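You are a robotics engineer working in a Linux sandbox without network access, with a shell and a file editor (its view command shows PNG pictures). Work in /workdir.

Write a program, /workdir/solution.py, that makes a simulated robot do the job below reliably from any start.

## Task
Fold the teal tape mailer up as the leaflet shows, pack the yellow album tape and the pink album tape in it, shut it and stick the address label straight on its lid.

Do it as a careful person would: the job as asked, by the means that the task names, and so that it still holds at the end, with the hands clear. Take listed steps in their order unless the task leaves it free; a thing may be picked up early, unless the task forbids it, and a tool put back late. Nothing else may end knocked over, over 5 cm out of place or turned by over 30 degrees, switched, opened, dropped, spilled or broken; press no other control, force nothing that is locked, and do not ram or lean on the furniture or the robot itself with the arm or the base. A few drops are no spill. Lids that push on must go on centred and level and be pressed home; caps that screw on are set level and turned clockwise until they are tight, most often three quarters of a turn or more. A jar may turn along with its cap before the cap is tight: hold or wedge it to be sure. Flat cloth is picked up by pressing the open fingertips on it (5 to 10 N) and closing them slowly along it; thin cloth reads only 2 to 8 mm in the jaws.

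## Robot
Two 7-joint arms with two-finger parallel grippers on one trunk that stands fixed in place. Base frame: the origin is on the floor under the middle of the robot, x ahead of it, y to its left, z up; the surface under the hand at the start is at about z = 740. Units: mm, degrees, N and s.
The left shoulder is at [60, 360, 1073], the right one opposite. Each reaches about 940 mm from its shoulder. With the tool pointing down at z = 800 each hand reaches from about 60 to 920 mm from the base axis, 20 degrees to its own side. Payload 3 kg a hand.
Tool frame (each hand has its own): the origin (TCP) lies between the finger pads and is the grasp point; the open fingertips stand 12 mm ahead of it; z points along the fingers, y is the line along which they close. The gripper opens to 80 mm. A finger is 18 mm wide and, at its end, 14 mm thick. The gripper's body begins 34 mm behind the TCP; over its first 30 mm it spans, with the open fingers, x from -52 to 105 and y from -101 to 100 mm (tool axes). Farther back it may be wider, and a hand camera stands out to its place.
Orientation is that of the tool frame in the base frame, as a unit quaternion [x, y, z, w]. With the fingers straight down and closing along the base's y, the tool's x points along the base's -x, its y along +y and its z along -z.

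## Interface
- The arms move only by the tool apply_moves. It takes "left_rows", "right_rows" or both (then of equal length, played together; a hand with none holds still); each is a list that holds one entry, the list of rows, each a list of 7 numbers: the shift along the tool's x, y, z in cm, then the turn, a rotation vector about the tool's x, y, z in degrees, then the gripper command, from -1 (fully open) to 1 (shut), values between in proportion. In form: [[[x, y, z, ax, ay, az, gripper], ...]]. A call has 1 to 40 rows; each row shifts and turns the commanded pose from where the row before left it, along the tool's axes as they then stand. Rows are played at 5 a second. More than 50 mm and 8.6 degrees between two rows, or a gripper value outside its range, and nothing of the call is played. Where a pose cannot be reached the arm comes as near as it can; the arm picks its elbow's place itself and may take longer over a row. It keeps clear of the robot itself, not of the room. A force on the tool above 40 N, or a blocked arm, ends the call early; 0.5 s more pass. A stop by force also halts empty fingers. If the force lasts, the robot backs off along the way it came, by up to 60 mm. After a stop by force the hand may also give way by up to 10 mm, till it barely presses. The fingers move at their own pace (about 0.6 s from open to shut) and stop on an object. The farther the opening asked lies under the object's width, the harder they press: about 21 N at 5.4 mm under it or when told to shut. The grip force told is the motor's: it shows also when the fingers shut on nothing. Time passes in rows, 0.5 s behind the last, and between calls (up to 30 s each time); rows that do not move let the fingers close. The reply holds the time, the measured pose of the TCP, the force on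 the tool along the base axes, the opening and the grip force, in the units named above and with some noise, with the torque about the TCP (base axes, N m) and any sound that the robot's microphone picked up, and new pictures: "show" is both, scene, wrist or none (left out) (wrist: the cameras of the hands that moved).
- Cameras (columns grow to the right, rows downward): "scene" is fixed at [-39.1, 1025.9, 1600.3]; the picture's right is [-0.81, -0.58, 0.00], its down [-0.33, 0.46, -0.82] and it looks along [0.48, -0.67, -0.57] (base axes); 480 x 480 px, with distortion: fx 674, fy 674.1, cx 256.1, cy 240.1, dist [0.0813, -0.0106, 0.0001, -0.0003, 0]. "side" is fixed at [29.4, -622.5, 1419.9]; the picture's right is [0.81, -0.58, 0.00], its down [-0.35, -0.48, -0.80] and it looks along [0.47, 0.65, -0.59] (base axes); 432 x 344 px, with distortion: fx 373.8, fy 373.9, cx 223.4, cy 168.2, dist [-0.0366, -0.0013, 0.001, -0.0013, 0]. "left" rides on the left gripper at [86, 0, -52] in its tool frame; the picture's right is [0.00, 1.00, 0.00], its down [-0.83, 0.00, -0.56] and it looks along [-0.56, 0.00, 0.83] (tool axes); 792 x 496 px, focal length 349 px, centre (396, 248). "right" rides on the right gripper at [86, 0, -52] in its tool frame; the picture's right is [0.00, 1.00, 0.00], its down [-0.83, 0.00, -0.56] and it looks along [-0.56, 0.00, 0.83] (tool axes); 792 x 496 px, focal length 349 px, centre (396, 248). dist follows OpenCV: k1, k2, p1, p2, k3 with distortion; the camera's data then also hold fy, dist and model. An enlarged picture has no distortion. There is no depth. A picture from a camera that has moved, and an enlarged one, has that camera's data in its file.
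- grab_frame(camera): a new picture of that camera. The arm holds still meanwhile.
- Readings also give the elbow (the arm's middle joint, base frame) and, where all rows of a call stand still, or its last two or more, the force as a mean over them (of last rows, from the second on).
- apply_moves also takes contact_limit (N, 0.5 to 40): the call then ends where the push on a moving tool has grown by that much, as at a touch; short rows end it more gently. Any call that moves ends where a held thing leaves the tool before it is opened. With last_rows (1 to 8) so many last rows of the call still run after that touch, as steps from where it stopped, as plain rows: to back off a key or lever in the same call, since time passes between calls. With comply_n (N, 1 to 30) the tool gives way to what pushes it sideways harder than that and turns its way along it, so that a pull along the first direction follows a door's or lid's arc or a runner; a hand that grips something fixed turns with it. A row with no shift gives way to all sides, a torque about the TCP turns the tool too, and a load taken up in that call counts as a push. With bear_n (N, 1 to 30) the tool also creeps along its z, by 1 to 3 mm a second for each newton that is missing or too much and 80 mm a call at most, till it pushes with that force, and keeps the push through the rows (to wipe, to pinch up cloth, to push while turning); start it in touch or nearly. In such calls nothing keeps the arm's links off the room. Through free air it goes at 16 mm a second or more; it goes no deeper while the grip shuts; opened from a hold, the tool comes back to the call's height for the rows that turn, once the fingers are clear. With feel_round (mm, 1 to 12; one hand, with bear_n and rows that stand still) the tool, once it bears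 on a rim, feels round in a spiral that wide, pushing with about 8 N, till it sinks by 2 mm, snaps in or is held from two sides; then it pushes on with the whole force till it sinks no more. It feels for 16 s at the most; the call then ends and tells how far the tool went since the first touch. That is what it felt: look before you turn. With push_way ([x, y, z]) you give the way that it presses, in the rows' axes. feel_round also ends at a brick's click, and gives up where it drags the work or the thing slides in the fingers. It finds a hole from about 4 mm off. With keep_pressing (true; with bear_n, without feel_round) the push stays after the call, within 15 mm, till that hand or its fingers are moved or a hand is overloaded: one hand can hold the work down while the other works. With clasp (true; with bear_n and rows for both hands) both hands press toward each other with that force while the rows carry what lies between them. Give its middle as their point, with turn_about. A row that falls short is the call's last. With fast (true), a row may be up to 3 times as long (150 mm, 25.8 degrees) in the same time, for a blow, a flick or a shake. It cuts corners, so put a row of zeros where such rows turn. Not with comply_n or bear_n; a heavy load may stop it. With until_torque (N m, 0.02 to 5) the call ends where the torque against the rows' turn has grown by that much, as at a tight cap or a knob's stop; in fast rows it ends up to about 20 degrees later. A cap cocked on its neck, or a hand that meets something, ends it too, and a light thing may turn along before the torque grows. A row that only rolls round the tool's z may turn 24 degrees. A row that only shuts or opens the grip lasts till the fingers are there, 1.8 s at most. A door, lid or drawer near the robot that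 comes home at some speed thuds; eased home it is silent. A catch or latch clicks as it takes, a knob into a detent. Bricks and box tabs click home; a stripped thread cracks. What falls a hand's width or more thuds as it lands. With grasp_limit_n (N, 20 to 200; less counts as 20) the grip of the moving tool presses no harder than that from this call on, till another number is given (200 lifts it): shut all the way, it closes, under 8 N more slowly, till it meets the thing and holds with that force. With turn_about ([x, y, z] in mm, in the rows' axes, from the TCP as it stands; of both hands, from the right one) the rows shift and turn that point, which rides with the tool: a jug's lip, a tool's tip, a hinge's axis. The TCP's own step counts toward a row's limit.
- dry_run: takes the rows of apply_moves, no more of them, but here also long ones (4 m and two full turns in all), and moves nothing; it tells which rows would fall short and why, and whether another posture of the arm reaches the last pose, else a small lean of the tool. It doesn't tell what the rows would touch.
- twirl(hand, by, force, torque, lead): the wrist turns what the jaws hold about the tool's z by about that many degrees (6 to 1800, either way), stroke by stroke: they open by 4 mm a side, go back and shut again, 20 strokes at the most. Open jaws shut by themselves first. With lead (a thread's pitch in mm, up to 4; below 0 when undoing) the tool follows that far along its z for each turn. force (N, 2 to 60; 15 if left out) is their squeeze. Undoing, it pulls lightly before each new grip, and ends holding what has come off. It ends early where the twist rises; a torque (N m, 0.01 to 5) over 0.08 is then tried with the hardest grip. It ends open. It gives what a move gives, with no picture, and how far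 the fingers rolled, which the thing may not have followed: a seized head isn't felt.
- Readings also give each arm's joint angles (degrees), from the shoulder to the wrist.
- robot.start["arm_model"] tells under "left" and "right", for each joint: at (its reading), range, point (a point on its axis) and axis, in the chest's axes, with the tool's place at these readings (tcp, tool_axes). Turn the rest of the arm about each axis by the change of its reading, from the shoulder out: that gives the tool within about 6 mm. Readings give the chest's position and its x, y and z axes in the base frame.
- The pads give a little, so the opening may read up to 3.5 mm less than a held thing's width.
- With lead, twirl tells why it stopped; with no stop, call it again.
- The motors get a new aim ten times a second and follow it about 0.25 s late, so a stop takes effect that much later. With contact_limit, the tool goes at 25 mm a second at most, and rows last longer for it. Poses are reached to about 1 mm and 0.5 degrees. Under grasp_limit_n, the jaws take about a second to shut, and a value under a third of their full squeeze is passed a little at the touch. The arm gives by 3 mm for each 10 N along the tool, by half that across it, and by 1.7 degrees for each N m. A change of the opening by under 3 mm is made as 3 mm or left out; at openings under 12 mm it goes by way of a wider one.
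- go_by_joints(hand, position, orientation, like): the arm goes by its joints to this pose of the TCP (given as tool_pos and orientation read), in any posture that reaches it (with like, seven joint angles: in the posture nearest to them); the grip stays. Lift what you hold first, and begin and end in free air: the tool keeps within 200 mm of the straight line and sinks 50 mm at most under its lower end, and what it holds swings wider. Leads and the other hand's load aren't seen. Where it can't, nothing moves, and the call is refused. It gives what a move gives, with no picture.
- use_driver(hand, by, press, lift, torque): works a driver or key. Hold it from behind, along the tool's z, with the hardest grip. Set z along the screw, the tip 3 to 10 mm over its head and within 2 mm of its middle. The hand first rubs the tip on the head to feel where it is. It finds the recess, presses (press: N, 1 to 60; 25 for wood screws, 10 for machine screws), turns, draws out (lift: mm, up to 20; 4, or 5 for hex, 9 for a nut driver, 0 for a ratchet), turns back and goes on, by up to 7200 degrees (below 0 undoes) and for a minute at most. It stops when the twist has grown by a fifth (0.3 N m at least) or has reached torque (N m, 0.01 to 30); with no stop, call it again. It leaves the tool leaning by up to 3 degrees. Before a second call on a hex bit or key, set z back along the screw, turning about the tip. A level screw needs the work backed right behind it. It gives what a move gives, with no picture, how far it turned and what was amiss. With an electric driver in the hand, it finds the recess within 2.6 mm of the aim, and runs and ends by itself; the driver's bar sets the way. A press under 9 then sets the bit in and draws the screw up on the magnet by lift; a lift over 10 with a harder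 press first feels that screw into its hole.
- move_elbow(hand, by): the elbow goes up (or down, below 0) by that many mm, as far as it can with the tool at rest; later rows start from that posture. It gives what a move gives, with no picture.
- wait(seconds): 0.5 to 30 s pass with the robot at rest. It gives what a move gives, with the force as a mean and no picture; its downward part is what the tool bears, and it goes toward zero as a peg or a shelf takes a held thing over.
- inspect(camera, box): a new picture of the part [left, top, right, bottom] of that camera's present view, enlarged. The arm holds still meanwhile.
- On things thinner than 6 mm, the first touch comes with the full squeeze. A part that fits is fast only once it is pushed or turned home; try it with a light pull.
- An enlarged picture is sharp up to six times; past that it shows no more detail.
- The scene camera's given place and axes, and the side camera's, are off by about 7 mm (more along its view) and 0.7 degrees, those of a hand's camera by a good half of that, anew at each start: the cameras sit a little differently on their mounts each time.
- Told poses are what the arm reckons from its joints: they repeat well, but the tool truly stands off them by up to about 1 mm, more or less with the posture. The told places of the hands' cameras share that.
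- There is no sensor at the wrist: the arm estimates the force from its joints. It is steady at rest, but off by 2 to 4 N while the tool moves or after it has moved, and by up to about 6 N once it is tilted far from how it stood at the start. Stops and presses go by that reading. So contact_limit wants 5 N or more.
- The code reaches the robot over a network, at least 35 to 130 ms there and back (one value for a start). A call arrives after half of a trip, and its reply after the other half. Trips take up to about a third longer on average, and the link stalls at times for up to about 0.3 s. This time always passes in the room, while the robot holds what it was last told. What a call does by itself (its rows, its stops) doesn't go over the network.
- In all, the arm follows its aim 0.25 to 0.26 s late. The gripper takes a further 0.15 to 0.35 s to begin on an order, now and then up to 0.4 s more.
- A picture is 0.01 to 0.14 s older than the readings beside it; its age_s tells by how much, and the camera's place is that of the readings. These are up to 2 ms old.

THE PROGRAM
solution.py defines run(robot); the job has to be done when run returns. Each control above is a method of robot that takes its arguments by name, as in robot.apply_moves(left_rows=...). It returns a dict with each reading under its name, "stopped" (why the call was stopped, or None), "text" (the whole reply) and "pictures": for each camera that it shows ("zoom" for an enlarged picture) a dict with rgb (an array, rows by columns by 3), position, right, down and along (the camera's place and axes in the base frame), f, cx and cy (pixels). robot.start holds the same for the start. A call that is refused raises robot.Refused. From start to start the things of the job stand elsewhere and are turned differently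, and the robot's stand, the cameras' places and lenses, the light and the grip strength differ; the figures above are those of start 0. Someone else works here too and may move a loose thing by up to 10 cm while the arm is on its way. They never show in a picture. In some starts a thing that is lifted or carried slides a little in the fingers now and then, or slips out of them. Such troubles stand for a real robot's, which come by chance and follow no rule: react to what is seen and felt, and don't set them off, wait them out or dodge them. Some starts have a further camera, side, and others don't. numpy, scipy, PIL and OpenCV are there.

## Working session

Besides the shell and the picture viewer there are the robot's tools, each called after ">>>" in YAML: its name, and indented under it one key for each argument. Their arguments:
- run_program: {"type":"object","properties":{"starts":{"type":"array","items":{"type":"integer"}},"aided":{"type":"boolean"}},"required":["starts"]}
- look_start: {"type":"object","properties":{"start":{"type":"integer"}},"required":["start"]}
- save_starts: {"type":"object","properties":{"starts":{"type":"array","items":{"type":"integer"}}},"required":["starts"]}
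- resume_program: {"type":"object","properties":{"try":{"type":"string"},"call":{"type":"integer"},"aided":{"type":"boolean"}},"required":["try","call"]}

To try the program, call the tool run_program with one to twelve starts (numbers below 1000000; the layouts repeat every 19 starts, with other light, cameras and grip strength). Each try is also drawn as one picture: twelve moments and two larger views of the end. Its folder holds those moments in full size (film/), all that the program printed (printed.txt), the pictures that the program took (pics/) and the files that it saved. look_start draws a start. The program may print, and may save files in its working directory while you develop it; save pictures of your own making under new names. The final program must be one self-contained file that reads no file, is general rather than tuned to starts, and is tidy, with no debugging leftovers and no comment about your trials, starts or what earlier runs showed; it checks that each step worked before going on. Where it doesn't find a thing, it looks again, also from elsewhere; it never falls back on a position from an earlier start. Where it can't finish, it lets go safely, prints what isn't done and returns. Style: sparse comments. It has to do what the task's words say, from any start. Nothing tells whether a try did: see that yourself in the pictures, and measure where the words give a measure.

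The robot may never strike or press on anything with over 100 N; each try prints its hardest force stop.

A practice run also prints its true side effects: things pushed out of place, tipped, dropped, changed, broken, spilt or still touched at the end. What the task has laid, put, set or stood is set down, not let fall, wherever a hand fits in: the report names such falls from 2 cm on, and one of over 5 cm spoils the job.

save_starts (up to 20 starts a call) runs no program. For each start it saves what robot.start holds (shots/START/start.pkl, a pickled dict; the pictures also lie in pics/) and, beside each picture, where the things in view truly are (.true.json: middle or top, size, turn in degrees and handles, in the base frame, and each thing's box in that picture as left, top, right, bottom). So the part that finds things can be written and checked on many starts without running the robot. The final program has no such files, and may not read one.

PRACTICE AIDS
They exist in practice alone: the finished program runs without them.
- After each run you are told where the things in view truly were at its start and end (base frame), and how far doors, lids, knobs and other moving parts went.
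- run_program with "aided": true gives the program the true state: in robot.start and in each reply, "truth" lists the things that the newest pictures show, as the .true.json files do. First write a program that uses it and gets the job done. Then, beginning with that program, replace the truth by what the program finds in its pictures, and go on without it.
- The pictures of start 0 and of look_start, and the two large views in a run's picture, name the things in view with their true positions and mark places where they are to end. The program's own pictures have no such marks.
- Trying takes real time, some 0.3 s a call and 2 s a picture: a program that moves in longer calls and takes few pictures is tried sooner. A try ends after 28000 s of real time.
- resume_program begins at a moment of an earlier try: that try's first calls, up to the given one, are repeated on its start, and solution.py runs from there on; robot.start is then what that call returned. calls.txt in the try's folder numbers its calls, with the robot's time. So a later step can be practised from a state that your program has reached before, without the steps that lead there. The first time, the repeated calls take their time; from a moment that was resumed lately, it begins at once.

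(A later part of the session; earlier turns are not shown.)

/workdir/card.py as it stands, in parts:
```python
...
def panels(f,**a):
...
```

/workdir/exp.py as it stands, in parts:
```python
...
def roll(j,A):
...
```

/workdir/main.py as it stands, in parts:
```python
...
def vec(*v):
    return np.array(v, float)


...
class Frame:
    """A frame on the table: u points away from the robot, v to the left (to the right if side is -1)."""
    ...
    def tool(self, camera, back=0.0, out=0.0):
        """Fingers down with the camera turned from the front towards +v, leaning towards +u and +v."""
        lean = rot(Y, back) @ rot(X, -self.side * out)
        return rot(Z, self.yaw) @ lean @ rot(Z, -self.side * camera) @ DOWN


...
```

```bash
cd /workdir
grep -l -E "fw=1[3-7][0-9]" runs/*/printed.txt; for f in $(grep -l -E "fw=1[3-7][0-9]" runs/*/printed.txt); do echo == $f; cut -c1-200 $f | tail -32; done
```

```text
runs/014_start0/printed.txt
runs/016_start0/printed.txt
runs/018_start0/printed.txt
== runs/014_start0/printed.txt
a135 t=46.2 L [25.3, 60.7, 15.2] F[3.3, -2.0, 22.1] w0.0 R [5.1, -70.3, 70.1] F[-12.9, -2.6, 7.5] w79.9  box[465.0, 43.0, 741.0] -87.0 tilt0 fw=127
  back t=47.6 R [-49.9, -71.8, 65.4] F[0.7, 0.5, 0.4] w79.9  box[465.0, 43.0, 741.0] -87.0 tilt0 fw=64
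a155 t=51.0 L [26.5, 61.2, 15.2] F[10.2, -0.3, 22.1] w0.0 R [12.7, -69.4, 60.4] F[-22.4, -6.2, 18.0] w79.2  box[466.0, 43.0, 741.0] -87.0 tilt0 rfe=-8 lfe=-8 fw=140
  back t=52.5 R [-49.9, -71.9, 66.2] F[0.7, 0.9, 0.3] w79.9  box[466.0, 43.0, 741.0] -87.0 tilt0 rfe=-1 fw=71 lfe=-1
STOP t=56.4 L [28.1, 61.7, 15.8] F[-0.2, 0.4, 4.2] w0.0 R [15.2, -69.9, 60.6] F[-0.1, -1.2, 5.4] w79.8 stopped in row 17 (right hand): the force on the tool passed its limit at 44 N (the readings are 
Traceback (most recent call last):
  File "solution.py", line 98, in run
    b.go(right=[P(x) for x in list(range(60,a,12))+[a]],step=10); b.tell('a%d'%a)
    ~~~~^^^^^^^^^^^^^^^^^^^^^^^^^^^^^^^^^^^^^^^^^^^^^^^^^^^^^^^^
  File "solution.py", line 46, in go
    if s.last['stopped']: s.tell('STOP'); s.sync(*rr); assert 'contact_limit' in k; break
                                                              ^^^^^^^^^^^^^^^^^^^^
AssertionError
== runs/016_start0/printed.txt
press t=45.0 L [33.3, 81.2, 15.2] F[-5.1, 2.8, 22.1] w0.0 R [-79.6, -69.9, 55.9] F[1.4, 2.2, 1.3] w79.9  box[463.0, 43.0, 741.0] -88.0 tilt0 fw=56
a135 t=48.6 L [34.6, 80.8, 15.4] F[-2.6, 0.3, 21.1] w0.0 R [9.8, -76.4, 67.5] F[-1.1, 1.2, 3.2] w79.9  box[467.0, 41.0, 741.0] -86.0 tilt0 fw=129
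  back t=50.0 R [-49.8, -76.3, 66.5] F[0.7, -0.8, -1.4] w79.9  box[467.0, 41.0, 741.0] -86.0 tilt0 fw=64
a155 t=53.3 L [34.7, 80.6, 15.4] F[-0.3, 0.7, 19.9] w0.0 R [19.0, -76.3, 58.3] F[-6.1, -1.3, 14.5] w79.7  box[468.0, 41.0, 741.0] -85.0 tilt0 rfe=-14 lfe=-14 fw=143
  back t=54.9 R [-50.0, -76.5, 66.4] F[-0.1, 1.2, -0.1] w79.9  box[468.0, 41.0, 741.0] -85.0 tilt0 rfe=-4 fw=71 lfe=-4
a170 t=58.9 L [34.7, 80.6, 15.4] F[-0.1, 0.7, 19.7] w0.0 R [21.8, -75.6, 52.3] F[-6.0, -0.7, 25.2] w79.0  box[468.0, 41.0, 741.0] -85.0 tilt0 rfe=-36 lfe=-36 fw=150
  back t=60.6 R [-50.3, -76.7, 66.3] F[0.1, 0.0, -0.3] w79.9  box[468.0, 41.0, 741.0] -85.0 tilt0 rfe=-19 fw=78 lfe=-19
a180 t=64.6 L [34.7, 80.6, 15.4] F[-0.1, 0.9, 19.3] w0.0 R [24.3, -76.5, 44.8] F[-6.0, -3.0, 23.6] w78.8  box[468.0, 41.0, 741.0] -85.0 tilt0 rfe=-72 lfe=-72 fw=160
press t=65.3 L [34.7, 80.6, 15.4] F[-0.1, 1.1, 19.9] w0.0 R [24.4, -76.5, 43.9] F[-6.3, -5.2, 31.3] w78.1  box[468.0, 41.0, 741.0] -85.0 tilt0 rfe=-78 lfe=-78 fw=161
   T: box[468.0, 41.0, 741.0] -85.0 tilt0 rfe=-79 lfe=-79 fw=161
  back t=67.3 R [-50.3, -76.2, 65.6] F[0.3, -0.4, -1.2] w79.9  box[468.0, 41.0, 741.0] -85.0 tilt0 rfe=-38 fw=87 lfe=-38
  wait t=77.9 R [-50.2, -76.3, 65.6] F[0.3, -0.4, -1.2] w79.9  box[468.0, 41.0, 741.0] -85.0 tilt0 rfe=-38 fw=87 lfe=-38
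n75 t=80.3 L [34.2, 79.7, 16.2] F[-0.8, 0.4, 21.0] w0.0 R [-102.6, -76.5, 68.5] F[6.1, -0.1, 1.5] w79.9  box[465.0, 41.0, 743.0] -87.0 tilt2 rfe=-37 fw=73 bw=2 lfe=-39
  back t=81.0 R [-85.3, -76.5, 63.6] F[-1.6, -1.1, -0.8] w79.9  box[465.0, 41.0, 741.0] -87.0 tilt0 rfe=-37 fw=81 lfe=-38
n60 t=83.0 L [32.8, 78.4, 16.5] F[-5.0, -3.8, 24.2] w0.0 R [-112.2, -76.1, 69.4] F[11.1, -3.3, 10.4] w79.9  box[462.0, 40.0, 745.0] -88.0 tilt3 rfe=-37 fw=65 bw=3 lfe=-39 row=1
  back t=83.9 R [-85.1, -76.4, 64.2] F[-1.4, -1.9, 0.2] w79.9  box[461.0, 40.0, 741.0] -88.0 tilt0 rfe=-37 fw=81 row=1 lfe=-37
n45 t=86.3 L [31.7, 78.0, 18.0] F[-9.7, -4.0, 28.8] w0.0 R [-121.5, -75.3, 68.4] F[14.6, -2.6, 23.6] w79.9  box[458.0, 40.0, 746.0] -89.0 tilt4 low=-1 rfe=-32 fw=60 bw=4 lfe=-39 row=1
  back t=87.2 R [-85.6, -76.7, 64.4] F[-1.7, -0.3, 0.7] w79.9  box[457.0, 41.0, 742.0] -91.0 tilt0 rfe=-19 fw=73 row=1 lfe=-19
n25 t=90.2 L [32.8, 79.4, 15.1] F[-7.3, -1.0, 21.0] w0.0 R [-140.7, -76.6, 44.5] F[-0.3, -0.9, -0.3] w79.9  box[455.0, 42.0, 741.0] -92.0 tilt0 rfe=-3 fw=33 lfe=-3 row=1
  back t=91.3 R [-84.9, -76.8, 64.9] F[-0.5, -0.9, -1.7] w79.9  box[455.0, 42.0, 742.0] -92.0 tilt0 rfe=-12 fw=66 row=1 lfe=-12
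== runs/018_start0/printed.txt
a145 t=47.4 R [15.2, -76.2, 62.1] F[-3.2, 1.4, 6.2] w79.9  box[466.0, 41.0, 741.0] -86.0 tilt0 lbe=1 rfe=-5 lfe=-5 fw=138
  back t=49.1 R [-50.1, -76.4, 66.6] F[1.6, 0.6, 0.2] w79.9  box[466.0, 41.0, 741.0] -86.0 tilt0 rfe=-1 lbe=1 fw=69 lfe=-1
a145 t=51.0 R [14.8, -76.1, 61.8] F[-3.4, 0.9, 5.4] w79.9  box[467.0, 41.0, 741.0] -86.0 tilt0 lbe=1 rfe=-5 lfe=-5 fw=138
  back t=58.1 R [-50.5, -76.4, 66.2] F[0.0, 0.1, 1.1] w79.9  box[467.0, 41.0, 741.0] -86.0 tilt0 rfe=-1 lbe=1 fw=81 lfe=-1
a145 t=60.1 R [14.8, -76.0, 61.8] F[-3.9, 1.1, 6.2] w79.9  box[467.0, 41.0, 741.0] -86.0 tilt0 lbe=1 rfe=-4 lfe=-5 fw=138
  back t=72.2 R [-50.3, -76.8, 66.4] F[0.5, -0.6, 0.4] w79.9  box[467.0, 41.0, 741.0] -86.0 tilt0 rfe=-1 lbe=1 fw=82 lfe=-1
a145 t=74.1 R [14.7, -76.3, 61.8] F[-3.9, 0.6, 6.9] w79.9  box[467.0, 41.0, 741.0] -86.0 tilt0 lbe=1 rfe=-4 lfe=-4 fw=137
  back t=91.3 R [-51.2, -76.3, 65.6] F[1.4, 0.7, -0.9] w79.9  box[467.0, 41.0, 741.0] -86.0 tilt0 rfe=-1 lbe=1 fw=82 lfe=-1
a145 t=93.2 R [14.6, -76.2, 61.7] F[-2.2, 0.9, 5.2] w79.9  box[467.0, 41.0, 741.0] -86.0 tilt0 lbe=1 rfe=-4 lfe=-4 fw=137
  back t=125.3 R [-50.9, -76.5, 65.8] F[0.4, 0.3, 0.2] w79.9  box[467.0, 41.0, 741.0] -86.0 tilt0 rfe=-1 lbe=1 fw=82 lfe=-1
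a145 t=127.3 R [14.5, -76.6, 61.7] F[-2.6, 0.6, 6.4] w79.9  box[467.0, 41.0, 741.0] -85.0 tilt0 lbe=1 rfe=-3 lfe=-3 fw=137
  back t=159.4 R [-51.0, -76.7, 66.3] F[-0.1, -0.5, -0.9] w79.9  box[468.0, 41.0, 741.0] -85.0 tilt0 rfe=-1 lbe=1 fw=82 lfe=-1
  later t=189.9 R [-50.8, -76.8, 66.3] F[-0.2, -0.4, -0.9] w79.9  box[468.0, 41.0, 741.0] -85.0 tilt0 rfe=-1 lbe=1 fw=82 lfe=-1
STOP t=194.6 L [18.2, 1.5, 15.4] F[0.0, -0.1, 1.8] w0.0 R [-1.8, -236.1, 12.8] F[1.8, -0.8, -0.4] w0.0 stopped in row 19 (right hand): the force on the tool passed its limit at 40 N (the readings are 
Traceback (most recent call last):
  File "solution.py", line 105, in run
    b.go(left=[(W(35,80,25),),(W(20,0,25),),slow(W(20,0,7.5))],right=[(b.c['right'][0]+A(-10,0,70),),(W(0,-236,120),ori(90),1),(W(0,-236,25),),slow(W(0,-236,10.5))],step=25); rebox(b); b.tell('at')
    ~~~~^^^^^^^^^^^^^^^^^^^^^^^^^^^^^^^^^^^^^^^^^^^^^^^^^^^^^^^^^^^^^^^^^^^^^^^^^^^^^^^^^^^^^^^^^^^^^^^^^^^^^^^^^^^^^^^^^^^^^^^^^^^^^^^^^^^^^^^^^^^^^^^^^^^^^^^^^^^^^^^^^^^^^
  File "solution.py", line 46, in go
    if s.last['stopped']: s.tell('STOP'); s.sync(*rr); assert 'contact_limit' in k; break
                                                              ^^^^^^^^^^^^^^^^^^^^
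AssertionError
```

```bash
cd /workdir
cat > fast.py <<'EOF'
import numpy as np
from card import panels
def cloud(P,step=3):
    """points on a convex panel given as (2n,3) prism"""
    V=(P[0::2]+P[1::2])/2;o=[];c=V.mean(0)
    for a,b in zip(V,np.roll(V,-1,0)):
        n=int(np.linalg.norm(b-a)/step)+2;E=a+(b-a)*np.linspace(0,1,n)[:,None];o.append(E)
        for k in(.25,.5,.75): o.append((c+(E-c)*k)[::3])
    return np.concatenate(o+[c[None]])
def sbox(Q,c,h):
    d=np.abs(Q-c)-h;return np.linalg.norm(np.maximum(d,0),axis=-1)+np.minimum(d.max(-1),0)
def sdf(pts,t,M,w):
    """distances (fingers, rest) from card mid-plane points; t = fingertip centre"""
    Q=(pts-t)@M;Q[:,2]*=-1;A=Q.copy();A[:,1]=np.abs(A[:,1])-w/2
    th=14+np.clip((A[:,2]-17.3)*12.5/17.7,0,12.5)
    f=sbox(A-np.c_[0*th,th/2,0*th],[0,0,23.5],np.c_[9+0*th,th/2,23.5+0*th])
    r=np.minimum.reduce([sbox(Q,[0,0,77],[21,102,31]),sbox(Q,[0,0,92],[31,30,20]),sbox(Q,[87.5,0,65],[17.5,18,17]),sbox(Q,[55,0,80],[35,10,7]),
        np.maximum(np.hypot(Q[:,0],Q[:,1])-44,np.abs(Q[:,2]-190)-80)])
    return f.min()-1.4,r.min()-1.4
import itertools
CORN=np.array([*itertools.product((-21,21),(-102,102),(46,108)),*itertools.product((70,105),(-18,18),(48,82))],float)*[1,1,-1]
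def corners(t,M): return t+CORN@M.T
EOF
cat > t5.py <<'EOF'
from fast import *
from main import *
f=Frame((0,0,0),0)
def env(t,M):
    C=corners(t,M);m=np.maximum(228-C[:,1],C[:,2]-80).min();return min(m+8,C[:,2].min()-5)
# entry: finger behind the ear, sweep inward from outside
for bw in (62,):
  P=panels(f,bw=bw,fw=90);E=cloud(P['lbe'],2);W=np.concatenate([cloud(P[k]) for k in('lw','lid','bw','tuck')]);F=np.concatenate([cloud(P[k]) for k in('fw','lfe')])
  res=[]
  for c,b,o,v,z in itertools.product((0,20,35,50,65,80),(-50,-40,-30,-20),(-10,0,10,20,30),(126,131),(14,22,30,38)):
    M=f.tool(c,b,o)
    for u in range(70,125,2):
        t=vec(u,v,z)
        if sdf(E,t,M,0)[0]>3 and u>56+z/np.tan(np.radians(bw))+8: break
    # overlap: must still hit the ear when 6 mm further out
    if min(sdf(E,t+vec(-d,7,0),M,0)[0] for d in(10,20,30))>-1: continue
    res.append((round(min(min(sdf(W,t,M,0)),sdf(E,t,M,0)[1],min(sdf(F,t,M,0))),1),round(env(t,M)),c,b,o,u,v,z))
  for r in sorted(res,key=lambda r:-min(r[:2]))[:25]: print(r)
EOF
time python3 t5.py
```

```text
(np.float64(7.9), 4, 35, -20, 30, 104, 126, 38)
(np.float64(5.3), 3, 35, -20, 30, 108, 126, 30)
(np.float64(2.8), 4, 35, -30, 20, 112, 126, 38)
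(np.float64(2.0), 12, 35, -30, 10, 110, 131, 38)
(np.float64(0.6), 4, 35, -20, 20, 106, 126, 38)
(np.float64(1.4), 0, 50, -40, 10, 124, 131, 30)
(np.float64(3.1), 0, 50, -30, 10, 108, 131, 38)
(np.float64(0.0), 6, 50, -20, 10, 104, 131, 38)
(np.float64(0.9), -1, 0, -20, 30, 102, 126, 38)
(np.float64(1.4), -1, 35, -30, 20, 118, 131, 30)
(np.float64(10.5), -1, 35, -30, 20, 106, 131, 38)
(np.float64(11.3), -1, 35, -30, 30, 108, 126, 38)
(np.float64(17.3), -1, 35, -30, 30, 104, 131, 38)
(np.float64(2.2), -1, 35, -20, 20, 108, 131, 30)
(np.float64(5.3), -1, 35, -20, 20, 104, 131, 38)
(np.float64(11.6), -1, 35, -20, 30, 104, 131, 30)
(np.float64(11.2), -1, 35, -20, 30, 104, 131, 38)
(np.float64(-1.0), 0, 50, -40, 10, 124, 131, 38)
(np.float64(-1.7), 7, 35, -20, 10, 106, 131, 38)
(np.float64(-0.8), -2, 0, -30, 20, 106, 126, 38)
(np.float64(7.3), -2, 20, -30, 30, 108, 126, 38)
(np.float64(0.6), -2, 20, -20, 30, 108, 126, 30)
(np.float64(4.6), -2, 20, -20, 30, 104, 126, 38)
(np.float64(-2.1), 1, 35, -40, 10, 124, 131, 38)
(np.float64(-2.4), 0, 50, -40, 10, 124, 126, 30)
real	0m9.495s
user	0m9.296s
sys	0m0.078s
```

```bash
cd /workdir; ls; cat main.py; cat dev.py; cat mk.py
```

```text
an22.pkl
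an22.py
an22b.py
an22c.py
card.py
dev.py
e1.py
exp.py
exp_page.py
exp_s1.py
fast.py
geo.py
kin.py
lay.py
lib0.py
main.py
mk.py
mock.py
mont.py
pics
runs
s1.py
s2.py
shots
solution.py
start0
t1.py
t2.py
t3.py
t4.py
t5.py
util.py
v
import numpy as np
import cv2
from scipy.spatial.transform import Rotation

X, Y, Z = np.eye(3)
DOWN = np.diag([-1.0, 1.0, -1.0])
SIDE = {'left': 1, 'right': -1}
OTHER = {'left': 'right', 'right': 'left'}


def vec(*v):
    return np.array(v, float)


def rot(axis, deg):
    return Rotation.from_rotvec(np.asarray(axis, float) * np.radians(deg)).as_matrix()


def sin(deg):
    return np.sin(np.radians(deg))


def cos(deg):
    return np.cos(np.radians(deg))


class Failed(Exception):
    pass


class Frame:
    """A frame on the table: u points away from the robot, v to the left (to the right if side is -1)."""

    def __init__(self, origin, yaw, side=1):
        self.origin, self.yaw, self.side = np.array(origin, float), yaw, side
        self.axes = rot(Z, yaw) * [1, side, 1]

    def of(self, hand):
        return Frame(self.origin, self.yaw, SIDE[hand])

    def at(self, u, v, z):
        return self.origin + self.axes @ vec(u, v, z)

    def dir(self, u, v, z):
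        return self.axes @ vec(u, v, z)

    def local(self, p):
        return (np.asarray(p, float) - self.origin) @ self.axes

    def tool(self, camera, back=0.0, out=0.0):
        """Fingers down with the camera turned from the front towards +v, leaning towards +u and +v."""
        lean = rot(Y, back) @ rot(X, -self.side * out)
        return rot(Z, self.yaw) @ lean @ rot(Z, -self.side * camera) @ DOWN


def to(p=None, M=None, w=None, speed=220, rest=0):
    return p, M, w, speed, rest


def tip(p, M, w=None, speed=220, rest=0):
    """Waypoint that puts the point midway between the fingertips at p."""
    return to(p - 12 * M[:, 2], M, w, speed, rest)


def across(M, way):
    """The closing direction of the jaws, signed to agree with way."""
    return M[:, 1] * np.sign(M[:, 1] @ way)


class Arms:
    def __init__(self, robot):
        self.robot, self.last = robot, robot.start
        self.aim = {h: self.pose(h) for h in SIDE}
        self.gap = {h: float(np.clip(robot.start[h + '_width'], 0, 80)) for h in SIDE}

    def pose(self, hand):
        return (np.array(self.last[hand + '_tool_pos'], float),
                Rotation.from_quat(self.last[hand + '_orientation']).as_matrix())

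    def width(self, hand):
        return self.last[hand + '_width']

    def force(self, hand):
        return np.array(self.last.get(hand + '_mean force', self.last[hand + '_force']), float)

    def rows(self, hand, way):
        (p, M), gap, rows = self.aim[hand], self.gap[hand], []
        for q, N, w, speed, rest in way:
            q, N, gap = p if q is None else q, M if N is None else N, gap if w is None else w
            turn = Rotation.from_matrix(M.T @ N).as_rotvec(degrees=True)
            n = max(1, int(np.ceil(max(np.linalg.norm(q - p) * 5 / speed, np.linalg.norm(turn) / 8.4) - 1e-6)))
            for _ in range(n):
                rows.append([*(M.T @ (q - p) / n / 10), *(turn / n), 1 - gap / 40])
                M = M @ rot(turn, 1 / n)
            rows += [[0] * 6 + [1 - gap / 40]] * rest
            p = q
        self.aim[hand], self.gap[hand] = (p, M), gap
        return [[float(v) for v in row] for row in rows]

    def go(self, ways, **options):
        """Plays waypoints for one or both hands. Returns False if a touch ended the move early."""
        rows = {h: self.rows(h, way) for h, way in ways.items()}
        n = max(map(len, rows.values()))
        for r in rows.values():
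            r += [[0.0] * 6 + r[-1][6:]] * (n - len(r))
        for i in range(0, n, 40):
            self.last = self.robot.apply_moves(**{h + '_rows': [r[i:i + 40]] for h, r in rows.items()}, **options)
            short = 'out of reach' in self.last['text']
            if self.last['stopped'] or short:
                for h in SIDE if self.last['stopped'] else rows:
                    self.aim[h] = self.pose(h)
                if short or 'contact_limit' not in options:
                    raise Failed(self.last['stopped'] or next(t for t in self.last['text'].split('\n') if 'out of reach' in t))
                return False
        return True

    def wait(self, seconds):
        self.last = self.robot.wait(seconds=seconds)


def press(f, u, v, M, w, z, depth):
    """Waypoints that set the fingertips gently on a surface at height z and press depth mm into it."""
    return [tip(f.at(u, v, z + 9), M, w, rest=1), tip(f.at(u, v, z - 2), M, speed=14),
            tip(f.at(u, v, z - depth), M, speed=25)]


class Job:
    def __init__(self, robot):
        self.robot, self.arms = robot, Arms(robot)
        self.go = self.arms.go
        self.box = None

# ---- dev shim
import pickle, base64
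class Counted:
    def __init__(s, r, n=0): s.r=r; s.n=n; s.start=r.start; s.Refused=r.Refused; s.truth=r.start.get('truth',[])
    def __getattr__(s, k):
        f=getattr(s.r,k)
        def g(**kw):
            o=f(**kw); s.n+=1
            if isinstance(o,dict) and o.get('truth'): s.truth=o['truth']
            return o
        return g
ABBR={'front wall':'fw','back wall':'bw','lid':'lid','tuck flap':'tuck'}
def _tr(self):
    o=[]
    for t in self.robot.truth:
        n=t['name'].replace('teal tape mailer','').strip()
        if 'now' in t:
            if abs(t['now'])>=1.5: o.append(f"{ABBR.get(n) or ''.join(w[0] for w in n.split())}={t['now']:.0f}")
        elif n=='' and self.box is not None:
            c=self.box.local(t['centre']); o.insert(0,f"box({c[0]:.0f},{c[1]:.0f},{c[2]:.0f}) y{t['yaw']+90-self.box.yaw:.0f} t{t['tilt']}")
    return ' '.join(o[:1]+sorted(o[1:]))
def _tell(self,tag,*hands):
    a=self.arms; r=a.last; f=self.box or Frame((0,0,740),0); o=[]
    for h in hands:
        p,M=a.pose(h); q=f.local(p+M@vec(0,0,12)); F=f.axes.T@a.force(h)
        o.append(f"{h[0].upper()}({q[0]:.1f},{q[1]:.1f},{q[2]:.1f}) F({F[0]:.0f},{F[1]:.0f},{F[2]:.0f}) w{a.width(h)}")
    snd=[l for l in r['text'].split('\n') if any(k in l for k in('sound','click','thud'))]
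    print(f"{tag} #{self.robot.n} t{r['clock']:.0f}",*o,_tr(self),*snd)
def _true(self,name):
    return next((t for t in self.robot.truth if t['name']==name),None)
def _truebox(self):
    t=_true(self,'teal tape mailer'); self.box=Frame((*t['centre'][:2],740),t['yaw']+90)
def _mark(self,name):
    st={k:v for k,v in self.__dict__.items() if k not in('robot','arms','go')}
    enc=lambda v:('F',v.origin,v.yaw,v.side) if isinstance(v,Frame) else v
    pickle.dump(dict(n=self.robot.n,aim=self.arms.aim,gap=self.arms.gap,st={k:enc(v) for k,v in st.items()}),open(f'ck_{name}.pkl','wb'))
    print(f'[ck {name} #{self.robot.n}]')
def _snap(self,*cams):
    for c in cams: self.robot.grab_frame(camera=c)
def _zoom(self,cam,centre=None,size=300):
    c=self.robot.start['pictures'].get(cam) or self.cams[cam]; P=self.box.at(*(centre or (0,0,50)))
    d=P-np.array(c['position']); z=d@np.array(c['along']); x=c['cx']+c['f']*(d@np.array(c['right']))/z; y=c['cy']+c['f']*(d@np.array(c['down']))/z
    r=size/2*c['f']/z; W,H=c['size'] if 'size' in c else c['rgb'].shape[1::-1]
    self.robot.inspect(camera=cam,box=[int(max(0,x-r)),int(max(0,y-r)),int(min(W,x+r)),int(min(H,y+r))])
Job.tell=_tell; Job.true=_true; Job.truebox=_truebox; Job.mark=_mark; Job.snap=_snap; Job.zoom=_zoom
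def begin(robot):
    ck=pickle.loads(base64.b64decode(CK)) if CK else None
    robot.start.setdefault('pictures',{})
    j=Job(Counted(robot,ck['n'] if ck else 0))
    if ck:
        j.arms.aim,j.arms.gap=ck['aim'],ck['gap']
        for k,v in ck['st'].items(): setattr(j,k,Frame(*v[1:]) if isinstance(v,tuple) and len(v)==4 and isinstance(v[0],str) and v[0]=='F' else v)
    else:
        j.cams={k:{**{q:c[q] for q in('position','right','down','along','f','cx','cy')},'size':c['rgb'].shape[1::-1]} for k,c in robot.start['pictures'].items() if k in('scene','side')}
    return j
def run(robot):
    j=begin(robot)
    try: experiment(j)
    except Failed as e:
        print('FAILED',e); j.tell('fail','left','right')
import sys,base64,glob,pickle
ck=''
if len(sys.argv)>2:
    d=glob.glob(f'runs/{int(sys.argv[1]):03d}_*')[0]; raw=open(f'{d}/ck_{sys.argv[2]}.pkl','rb').read(); ck=base64.b64encode(raw).decode()
    print('resume',d[5:],pickle.loads(raw)['n'])
open('solution.py','w').write(open('main.py').read()+open('dev.py').read()+f'CK={ck!r}\n'+open('exp.py').read())
compile(open('solution.py').read(),'s','exec')
```

```bash
cd /workdir; cat s1.py; echo ------; cat s2.py; echo ------; cat e1.py; echo -----
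```

```text
def raise_front(j,A):
    B=OTHER[A]; a,b=j.box.of(A),j.box.of(B)
    MA,MB=a.tool(0,back=30),b.tool(90)
    j.go({A:[tip(a.at(100,22,40),MA,80)]+press(a,100,22,MA,80,7.3,8),B:[tip(b.at(-140,25,120),b.tool(60),0),tip(b.at(-140,25,30),MB)]})
    j.tell('hold',A)
    j.go({B:press(b,-138,25,MB,0,0,1)+[tip(b.at(-128,25,-0.5),MB,speed=12)]}); j.tell('push',B)
    def edge(t,r,v): return b.at(56.5-r*cos(t),v,r*sin(t))
    for t,s,l in ((3,12,0),(10,40,0),(20,60,-6),(30,60,-12)):
        M=b.tool(90,l)
        j.go({B:[tip(edge(t,170.5-t/20,25)-14*across(M,b.dir(1,0,0)),M,speed=s)]}); j.tell(f'a{t}',B)
    j.arms.wait(2)
    def pad(p,lean,w,d=0,**k):
        M=b.tool(90,lean); return tip(p+across(M,b.dir(1,0,0))*w/2+d*M[:,2],M,w,**k)
    j.go({B:[tip(b.at(-140,25,60),b.tool(90,-12),speed=100),pad(b.at(-132,60,45),-15,44),pad(b.at(-130,60,7),-15,44,speed=80)]}); j.tell('hop',B)
    j.mark('hop')
    j.go({B:[pad(b.at(-114,60,7),-15,44,speed=30)]}); j.tell('under',B)
    for t,l in ((12,-18),(22,-24),(32,-30),(40,-35)):
        j.go({B:[pad(edge(t,172,60),l,44,10,speed=60)]}); j.tell(f's{t}',B)
    j.go({B:[pad(edge(40,172,60),-35,40,24,speed=40),pad(edge(40,172,60),-35,20,24),pad(edge(40,171,60),-35,0,24,speed=15,rest=3)]}); j.tell('pinch',A,B)
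    j.zoom('side',size=450)
    j.mark('pinch')



def wall(b,t,lean,w=None,up=38,low=0,v=60,out=0,**k):
    M=b.tool(90,lean,out); r=113-low; return tip(b.at(56.5-r*cos(t),v,1.4+r*sin(t))+up*b.dir(sin(lean),0,cos(lean)),M,w,**k)
def grip(w): return to(w=w)
def stand_front(j,A):
    B=OTHER[A]; a,b=j.box.of(A),j.box.of(B)
    j.go({B:[wall(b,t,l,up=40,speed=80) for t,l in ((22,-25),(12,-12),(6,0))]}); j.tell('W',A,B)
    j.go({B:[wall(b,0,0,up=25,speed=12)]},contact_limit=6); j.tell('touch',A,B)
    p,M=j.arms.pose(B); j.up=b.local(p)[2]-12-1.4+1 if 'MOCK' not in globals() else 38; print(j.up)
    MA=a.tool(0,30)
    j.go({A:[tip(a.at(105,22,40),MA),tip(a.at(60,140,150),a.tool(30))],B:[wall(b,0,0,up=j.up+2)]}); j.tell('free',A,B)
def slide(j,B,goal):
    j.box=goal
    j.go({B:[wall(goal.of(B),0,0,up=j.up+2,speed=90),wall(goal.of(B),0,0,up=j.up)]}); j.tell('slid',B)
def page(j,A):
    B=OTHER[A]; a,b=j.box.of(A),j.box.of(B); MA=a.tool(20,15); up=j.up
    j.go({A:[tip(a.at(150,60,120),MA,50),tip(a.at(240,35,50),MA)]+press(a,240,35,MA,50,7.3,7)}); j.tell('lid',A,B)
    j.mark('lid')
    for t,l in ((10,0),(25,0),(40,0),(55,-5),(70,-10),(85,-18),(100,-22)):
        j.go({B:[wall(b,t,l,up=up,speed=90)]}); j.tell(f'T{t}',B)
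    j.go({B:[wall(b,100,-22,up=up,low=5,speed=20)]}); j.tell('load',B)
    j.go({A:[tip(a.at(245,45,40),MA),tip(a.at(215,110,170),MA),tip(a.at(50,280,280),a.tool(45))]}); j.tell('off',B)
    for t,l in ((112,-5),(125,10),(138,22)):
        j.go({B:[wall(b,t-7,l-8,up=up,low=4,speed=90),wall(b,t,l,up=up,low=3,speed=90)]}); j.tell(f'T{t}',B)
    j.arms.wait(5); j.zoom('side',size=450)
    j.mark('over')
    for t,l,lo in ((120,0,0),(100,-20,0),(80,-30,0),(60,-30,0),(40,-22,0),(20,-10,0),(4,0,0)):
        j.go({B:[wall(b,t,l,up=up,low=lo,speed=120)]}); j.tell(f'T{t}',B)
    j.go({B:[wall(b,0,0,up=up,speed=15)]}); j.tell('T0',B)
    j.zoom('side',size=450)
    j.mark('turned')
------
def poke(p,n,M,w=0,**k):
    """fingertips of the shut hand touching the plane through p from behind, n = way of the push"""
    reach=9*abs(M[:,0]@n)+(14+w/2)*abs(M[:,1]@n)
    return tip(p-n*reach,M,w,**k)
def ear(a,s,e,M,r=30,z=38,wall=90,**k):
    up=a.dir(-s*cos(wall),0,sin(wall)); inn=a.dir(s*sin(wall),0,cos(wall)); v=a.dir(0,1,0)
    d=v*cos(e)+inn*sin(e); n=inn*cos(e)-v*sin(e)
    return poke(a.at(-s*56.5,84,1.4)+up*z+d*r-1.4*n,n,M,**k)
def ears(j,A):
    B=OTHER[A]; a,b=j.box.of(A),j.box.of(B)
    M=a.tool(0,0,20)
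    for h in SIDE:
        j.arms.last=j.robot.move_elbow(hand=h,by=-170); print(h,j.arms.last[h+'_joint angles'],j.arms.last.get(h+'_elbow'))
    j.go({B:[grip(12),wall(b,0,0,up=j.up+3,out=20),to(w=0,rest=3)]}); j.up+=3
    j.go({A:[tip(a.at(-85,130,130),M,0),tip(a.at(-80,115,40),M)]}); j.tell('fe',A,B)
    for e in (10,45,90,135):
        j.go({A:[ear(a,1,e,M,speed=70)]}); j.tell(f'fe{e}',A,B)
    j.arms.wait(2); j.zoom('scene',size=400)
    M1=a.tool(45,-30,15)
    j.go({A:[tip(a.at(-15,85,45),M),tip(a.at(0,130,70),M),tip(a.at(50,165,50),M1),tip(a.at(100,160,36),M1),tip(a.at(96,128,36),M1,speed=100)]}); j.tell('be',A,B)
    j.zoom('scene',size=400)
    j.mark('be')
    for e,wl,M in ((5,72,a.tool(45,-22,18)),(40,80,a.tool(40,-15,20)),(90,85,a.tool(15,-12,20)),(135,80,a.tool(0,-10,20))):
        j.go({A:[ear(a,-1,e,M,wall=wl,speed=70)]}); j.tell(f'be{e}',A,B)
    j.arms.wait(2); j.zoom('scene',size=400)
    j.go({A:[tip(a.at(10,85,45),M),tip(a.at(0,130,70),M),tip(a.at(0,175,50),a.tool(0))],B:[wall(b,0,-25,up=j.up,out=20,speed=30)]}); j.tell('ears',A,B)
    j.zoom('scene',size=400)
    print([(j.arms.last[h+'_joint angles'],j.arms.last.get(h+'_elbow')) for h in SIDE])
    j.mark('ears')
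LIKE=[-35,69,72,132,-85,63,40]
def joints(j,h,p,M):
    a=j.arms; a.last=j.robot.go_by_joints(hand=h,position=[float(x) for x in p],orientation=[float(x) for x in Rotation.from_matrix(M).as_quat()],like=LIKE)
    a.aim[h]=(p,M); print(h,a.last[h+'_joint angles'])
def finger(a,p,M,w,which,**k):
    """which=+1: pad of the outer finger at p; -1: pad of the inner finger at p"""
    return tip(p-which*w/2*across(M,a.dir(0,1,0)),M,w,**k)
def lift(j,A,dv=0):
    B=OTHER[A]; a,b=j.box.of(A),j.box.of(B); M=a.tool(0,0,4); w=70
    def edge(t,r): return a.at(0,88+dv+r*cos(t),r*sin(t))
    j.go({A:[finger(a,a.at(0,223,30),M,w,1),finger(a,a.at(0,223,9),M,w,1,rest=1),finger(a,a.at(0,223,-0.5),M,w,1,speed=14),finger(a,edge(0,125)-.5*Z,M,w,1,speed=14)],
          B:[wall(b,0,-25,up=j.up-3,out=20,speed=30)]}); j.tell('push',A,B)
    for t,s,r in ((4,12,124.5),(12,30,124),(25,60,123),(40,60,122),(55,60,120)):
        j.go({A:[finger(a,edge(t,r),M,w,1,speed=s)]}); j.tell(f'l{t}',A,B)
    j.zoom('scene',size=400)
    j.mark('lifted')
def tilted(a,t,u,v,n): return a.at(56.5+(u-56.5)*cos(t)+n*sin(t),v,1.4+(56.5-u)*sin(t)+n*cos(t))
def lift(j,A,t=35):
    B=OTHER[A]; a,b=j.box.of(A),j.box.of(B)
    def peg(th,out,d=18,r=112,**k):
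        M=a.tool(10,-25,out); P=tilted(a,t,-52,88+r*cos(th),r*sin(th)); n=tilted(a,t,0,-sin(th),cos(th))-tilted(a,t,0,0,0)
        n-=M[:,2]*(n@M[:,2]); n/=np.linalg.norm(n)
        return poke(P+d*M[:,2]-2*n,n,M,**k)
    M=a.tool(10,-25,0)
    j.go({A:[tip(a.at(-90,200,90),M,0)],B:[wall(b,tt,tt-25,up=j.up,out=20,speed=70) for tt in (t/2,t)]}); j.tell('tilt',A,B)
    j.go({A:[peg(-5,0,-15),peg(-4,0,speed=80)]}); j.tell('under',A,B)
    for th,o in ((10,0),(25,5),(45,15),(65,20),(80,20),(92,20),(102,20)):
        j.go({A:[peg(th,o,speed=70)]}); j.tell(f'l{th}',A,B)
    j.zoom('scene',size=450)
    j.go({A:[peg(70,20),peg(45,15),peg(40,15,-20)]}); j.tell('rel',A,B)
    j.go({A:[tip(a.at(-60,205,110),a.tool(0,0,10))],B:[wall(b,tt,tt-25,up=j.up-3*(tt==0),out=20,speed=70) for tt in (t/2,3,0)]}); j.tell('flat',A,B)
    j.mark('lifted')
def roll(j,A):
    B=OTHER[A]; a,b=j.box.of(A),j.box.of(B)
    def inner(v,z,w,out,**k):
        M=a.tool(0,0,out); return tip(a.at(0,v,z)+(w/2+7)*across(M,a.dir(0,1,0)),M,w,**k)
    j.go({A:[inner(205,100,0,10),inner(195,68,0,10),inner(160,88,0,10,speed=100)]}); j.tell('r60',A,B)
    j.go({A:[inner(125,96,0,10,speed=80)]}); j.tell('r78',A,B)
    j.go({A:[inner(100,96,36,10,speed=60)]}); j.tell('r90',A,B)
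    j.go({B:[wall(b,0,0,up=j.up-3,out=20,speed=40)]}); j.tell('up',A,B)
    j.mark('r90')
    for v,z,w,o in ((77,96,36,10),(63,85,36,10),(52,68,36,8),(47,47,39,4),(57,33,27,0)):
        j.go({A:[inner(v,z,w,o,speed=60)]}); j.tell(f'v{v}',A,B)
    j.zoom('scene',size=400)
    j.mark('down')
    M=a.tool(0)
    j.go({A:[tip(a.at(0,84.7,28),M,16,speed=30),to(w=0,rest=4)]}); j.tell('sq',A,B)
    j.zoom("scene",size=400)
    j.mark('rolled')
def upright(j,A):
    B=OTHER[A]; a=j.box.of(A); M=a.tool(0,-5,10)
    def on(t,dz,**k): return tip(a.at(56.5+50*cos(t)-43*sin(t)-6,95,1.4+50*sin(t)+43*cos(t)+dz),M,0,**k)
    j.go({A:[tip(a.at(-10,150,130),M),tip(a.at(30,100,100),M),on(63,8),on(63,-1,speed=40),on(75,-1,speed=40)]}); j.tell('b75',A,B)
    j.go({A:[on(90,0,speed=40)]}); j.tell('b90',A,B)
    j.go({A:[on(90,30),tip(a.at(0,150,130),M)]}); j.tell('bfree',A,B)
------
def experiment(j):
    A,B='left','right'; a,b=j.box.of(A),j.box.of(B); up=j.up
    M=a.tool(10,-12,15)
    def on(t,dz,**k): return tip(a.at(56.5-48*cos(t)-9,45,1.4+48*sin(t)+4+dz),M,0,**k)
    j.go({A:[tip(a.at(60,120,130),M,0),on(138,25),on(138,0,speed=40)]}); j.tell('on',A,B)
    for t,l,dz in ((146,26,-2),(153,30,-4),(160,33,-6),(165,35,-8)):
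        j.go({A:[on(t,dz,speed=15)],B:[wall(b,t,l,up=up,low=0,speed=35)]}); j.tell(f'T{t}',A,B)
    j.arms.wait(5); j.tell('w',A,B); j.zoom('side',size=400); j.zoom('scene',size=400)
    j.go({A:[on(138,10,speed=40)],B:[wall(b,138,22,up=up,low=3,speed=70)]}); j.tell('back',A,B)
    j.go({A:[tip(a.at(40,140,130),M),tip(a.at(-20,280,250),a.tool(45))]})
    for t,l,lo in ((120,0,2),(100,-20,0),(80,-30,0),(60,-30,0),(40,-22,0),(20,-10,0),(4,0,0)):
        j.go({B:[wall(b,t,l,up=up,low=lo,speed=120)]}); j.tell(f'T{t}',B)
    j.go({B:[wall(b,0,0,up=up,speed=15)]}); j.tell('T0',B)
    j.mark('turned')
-----
```

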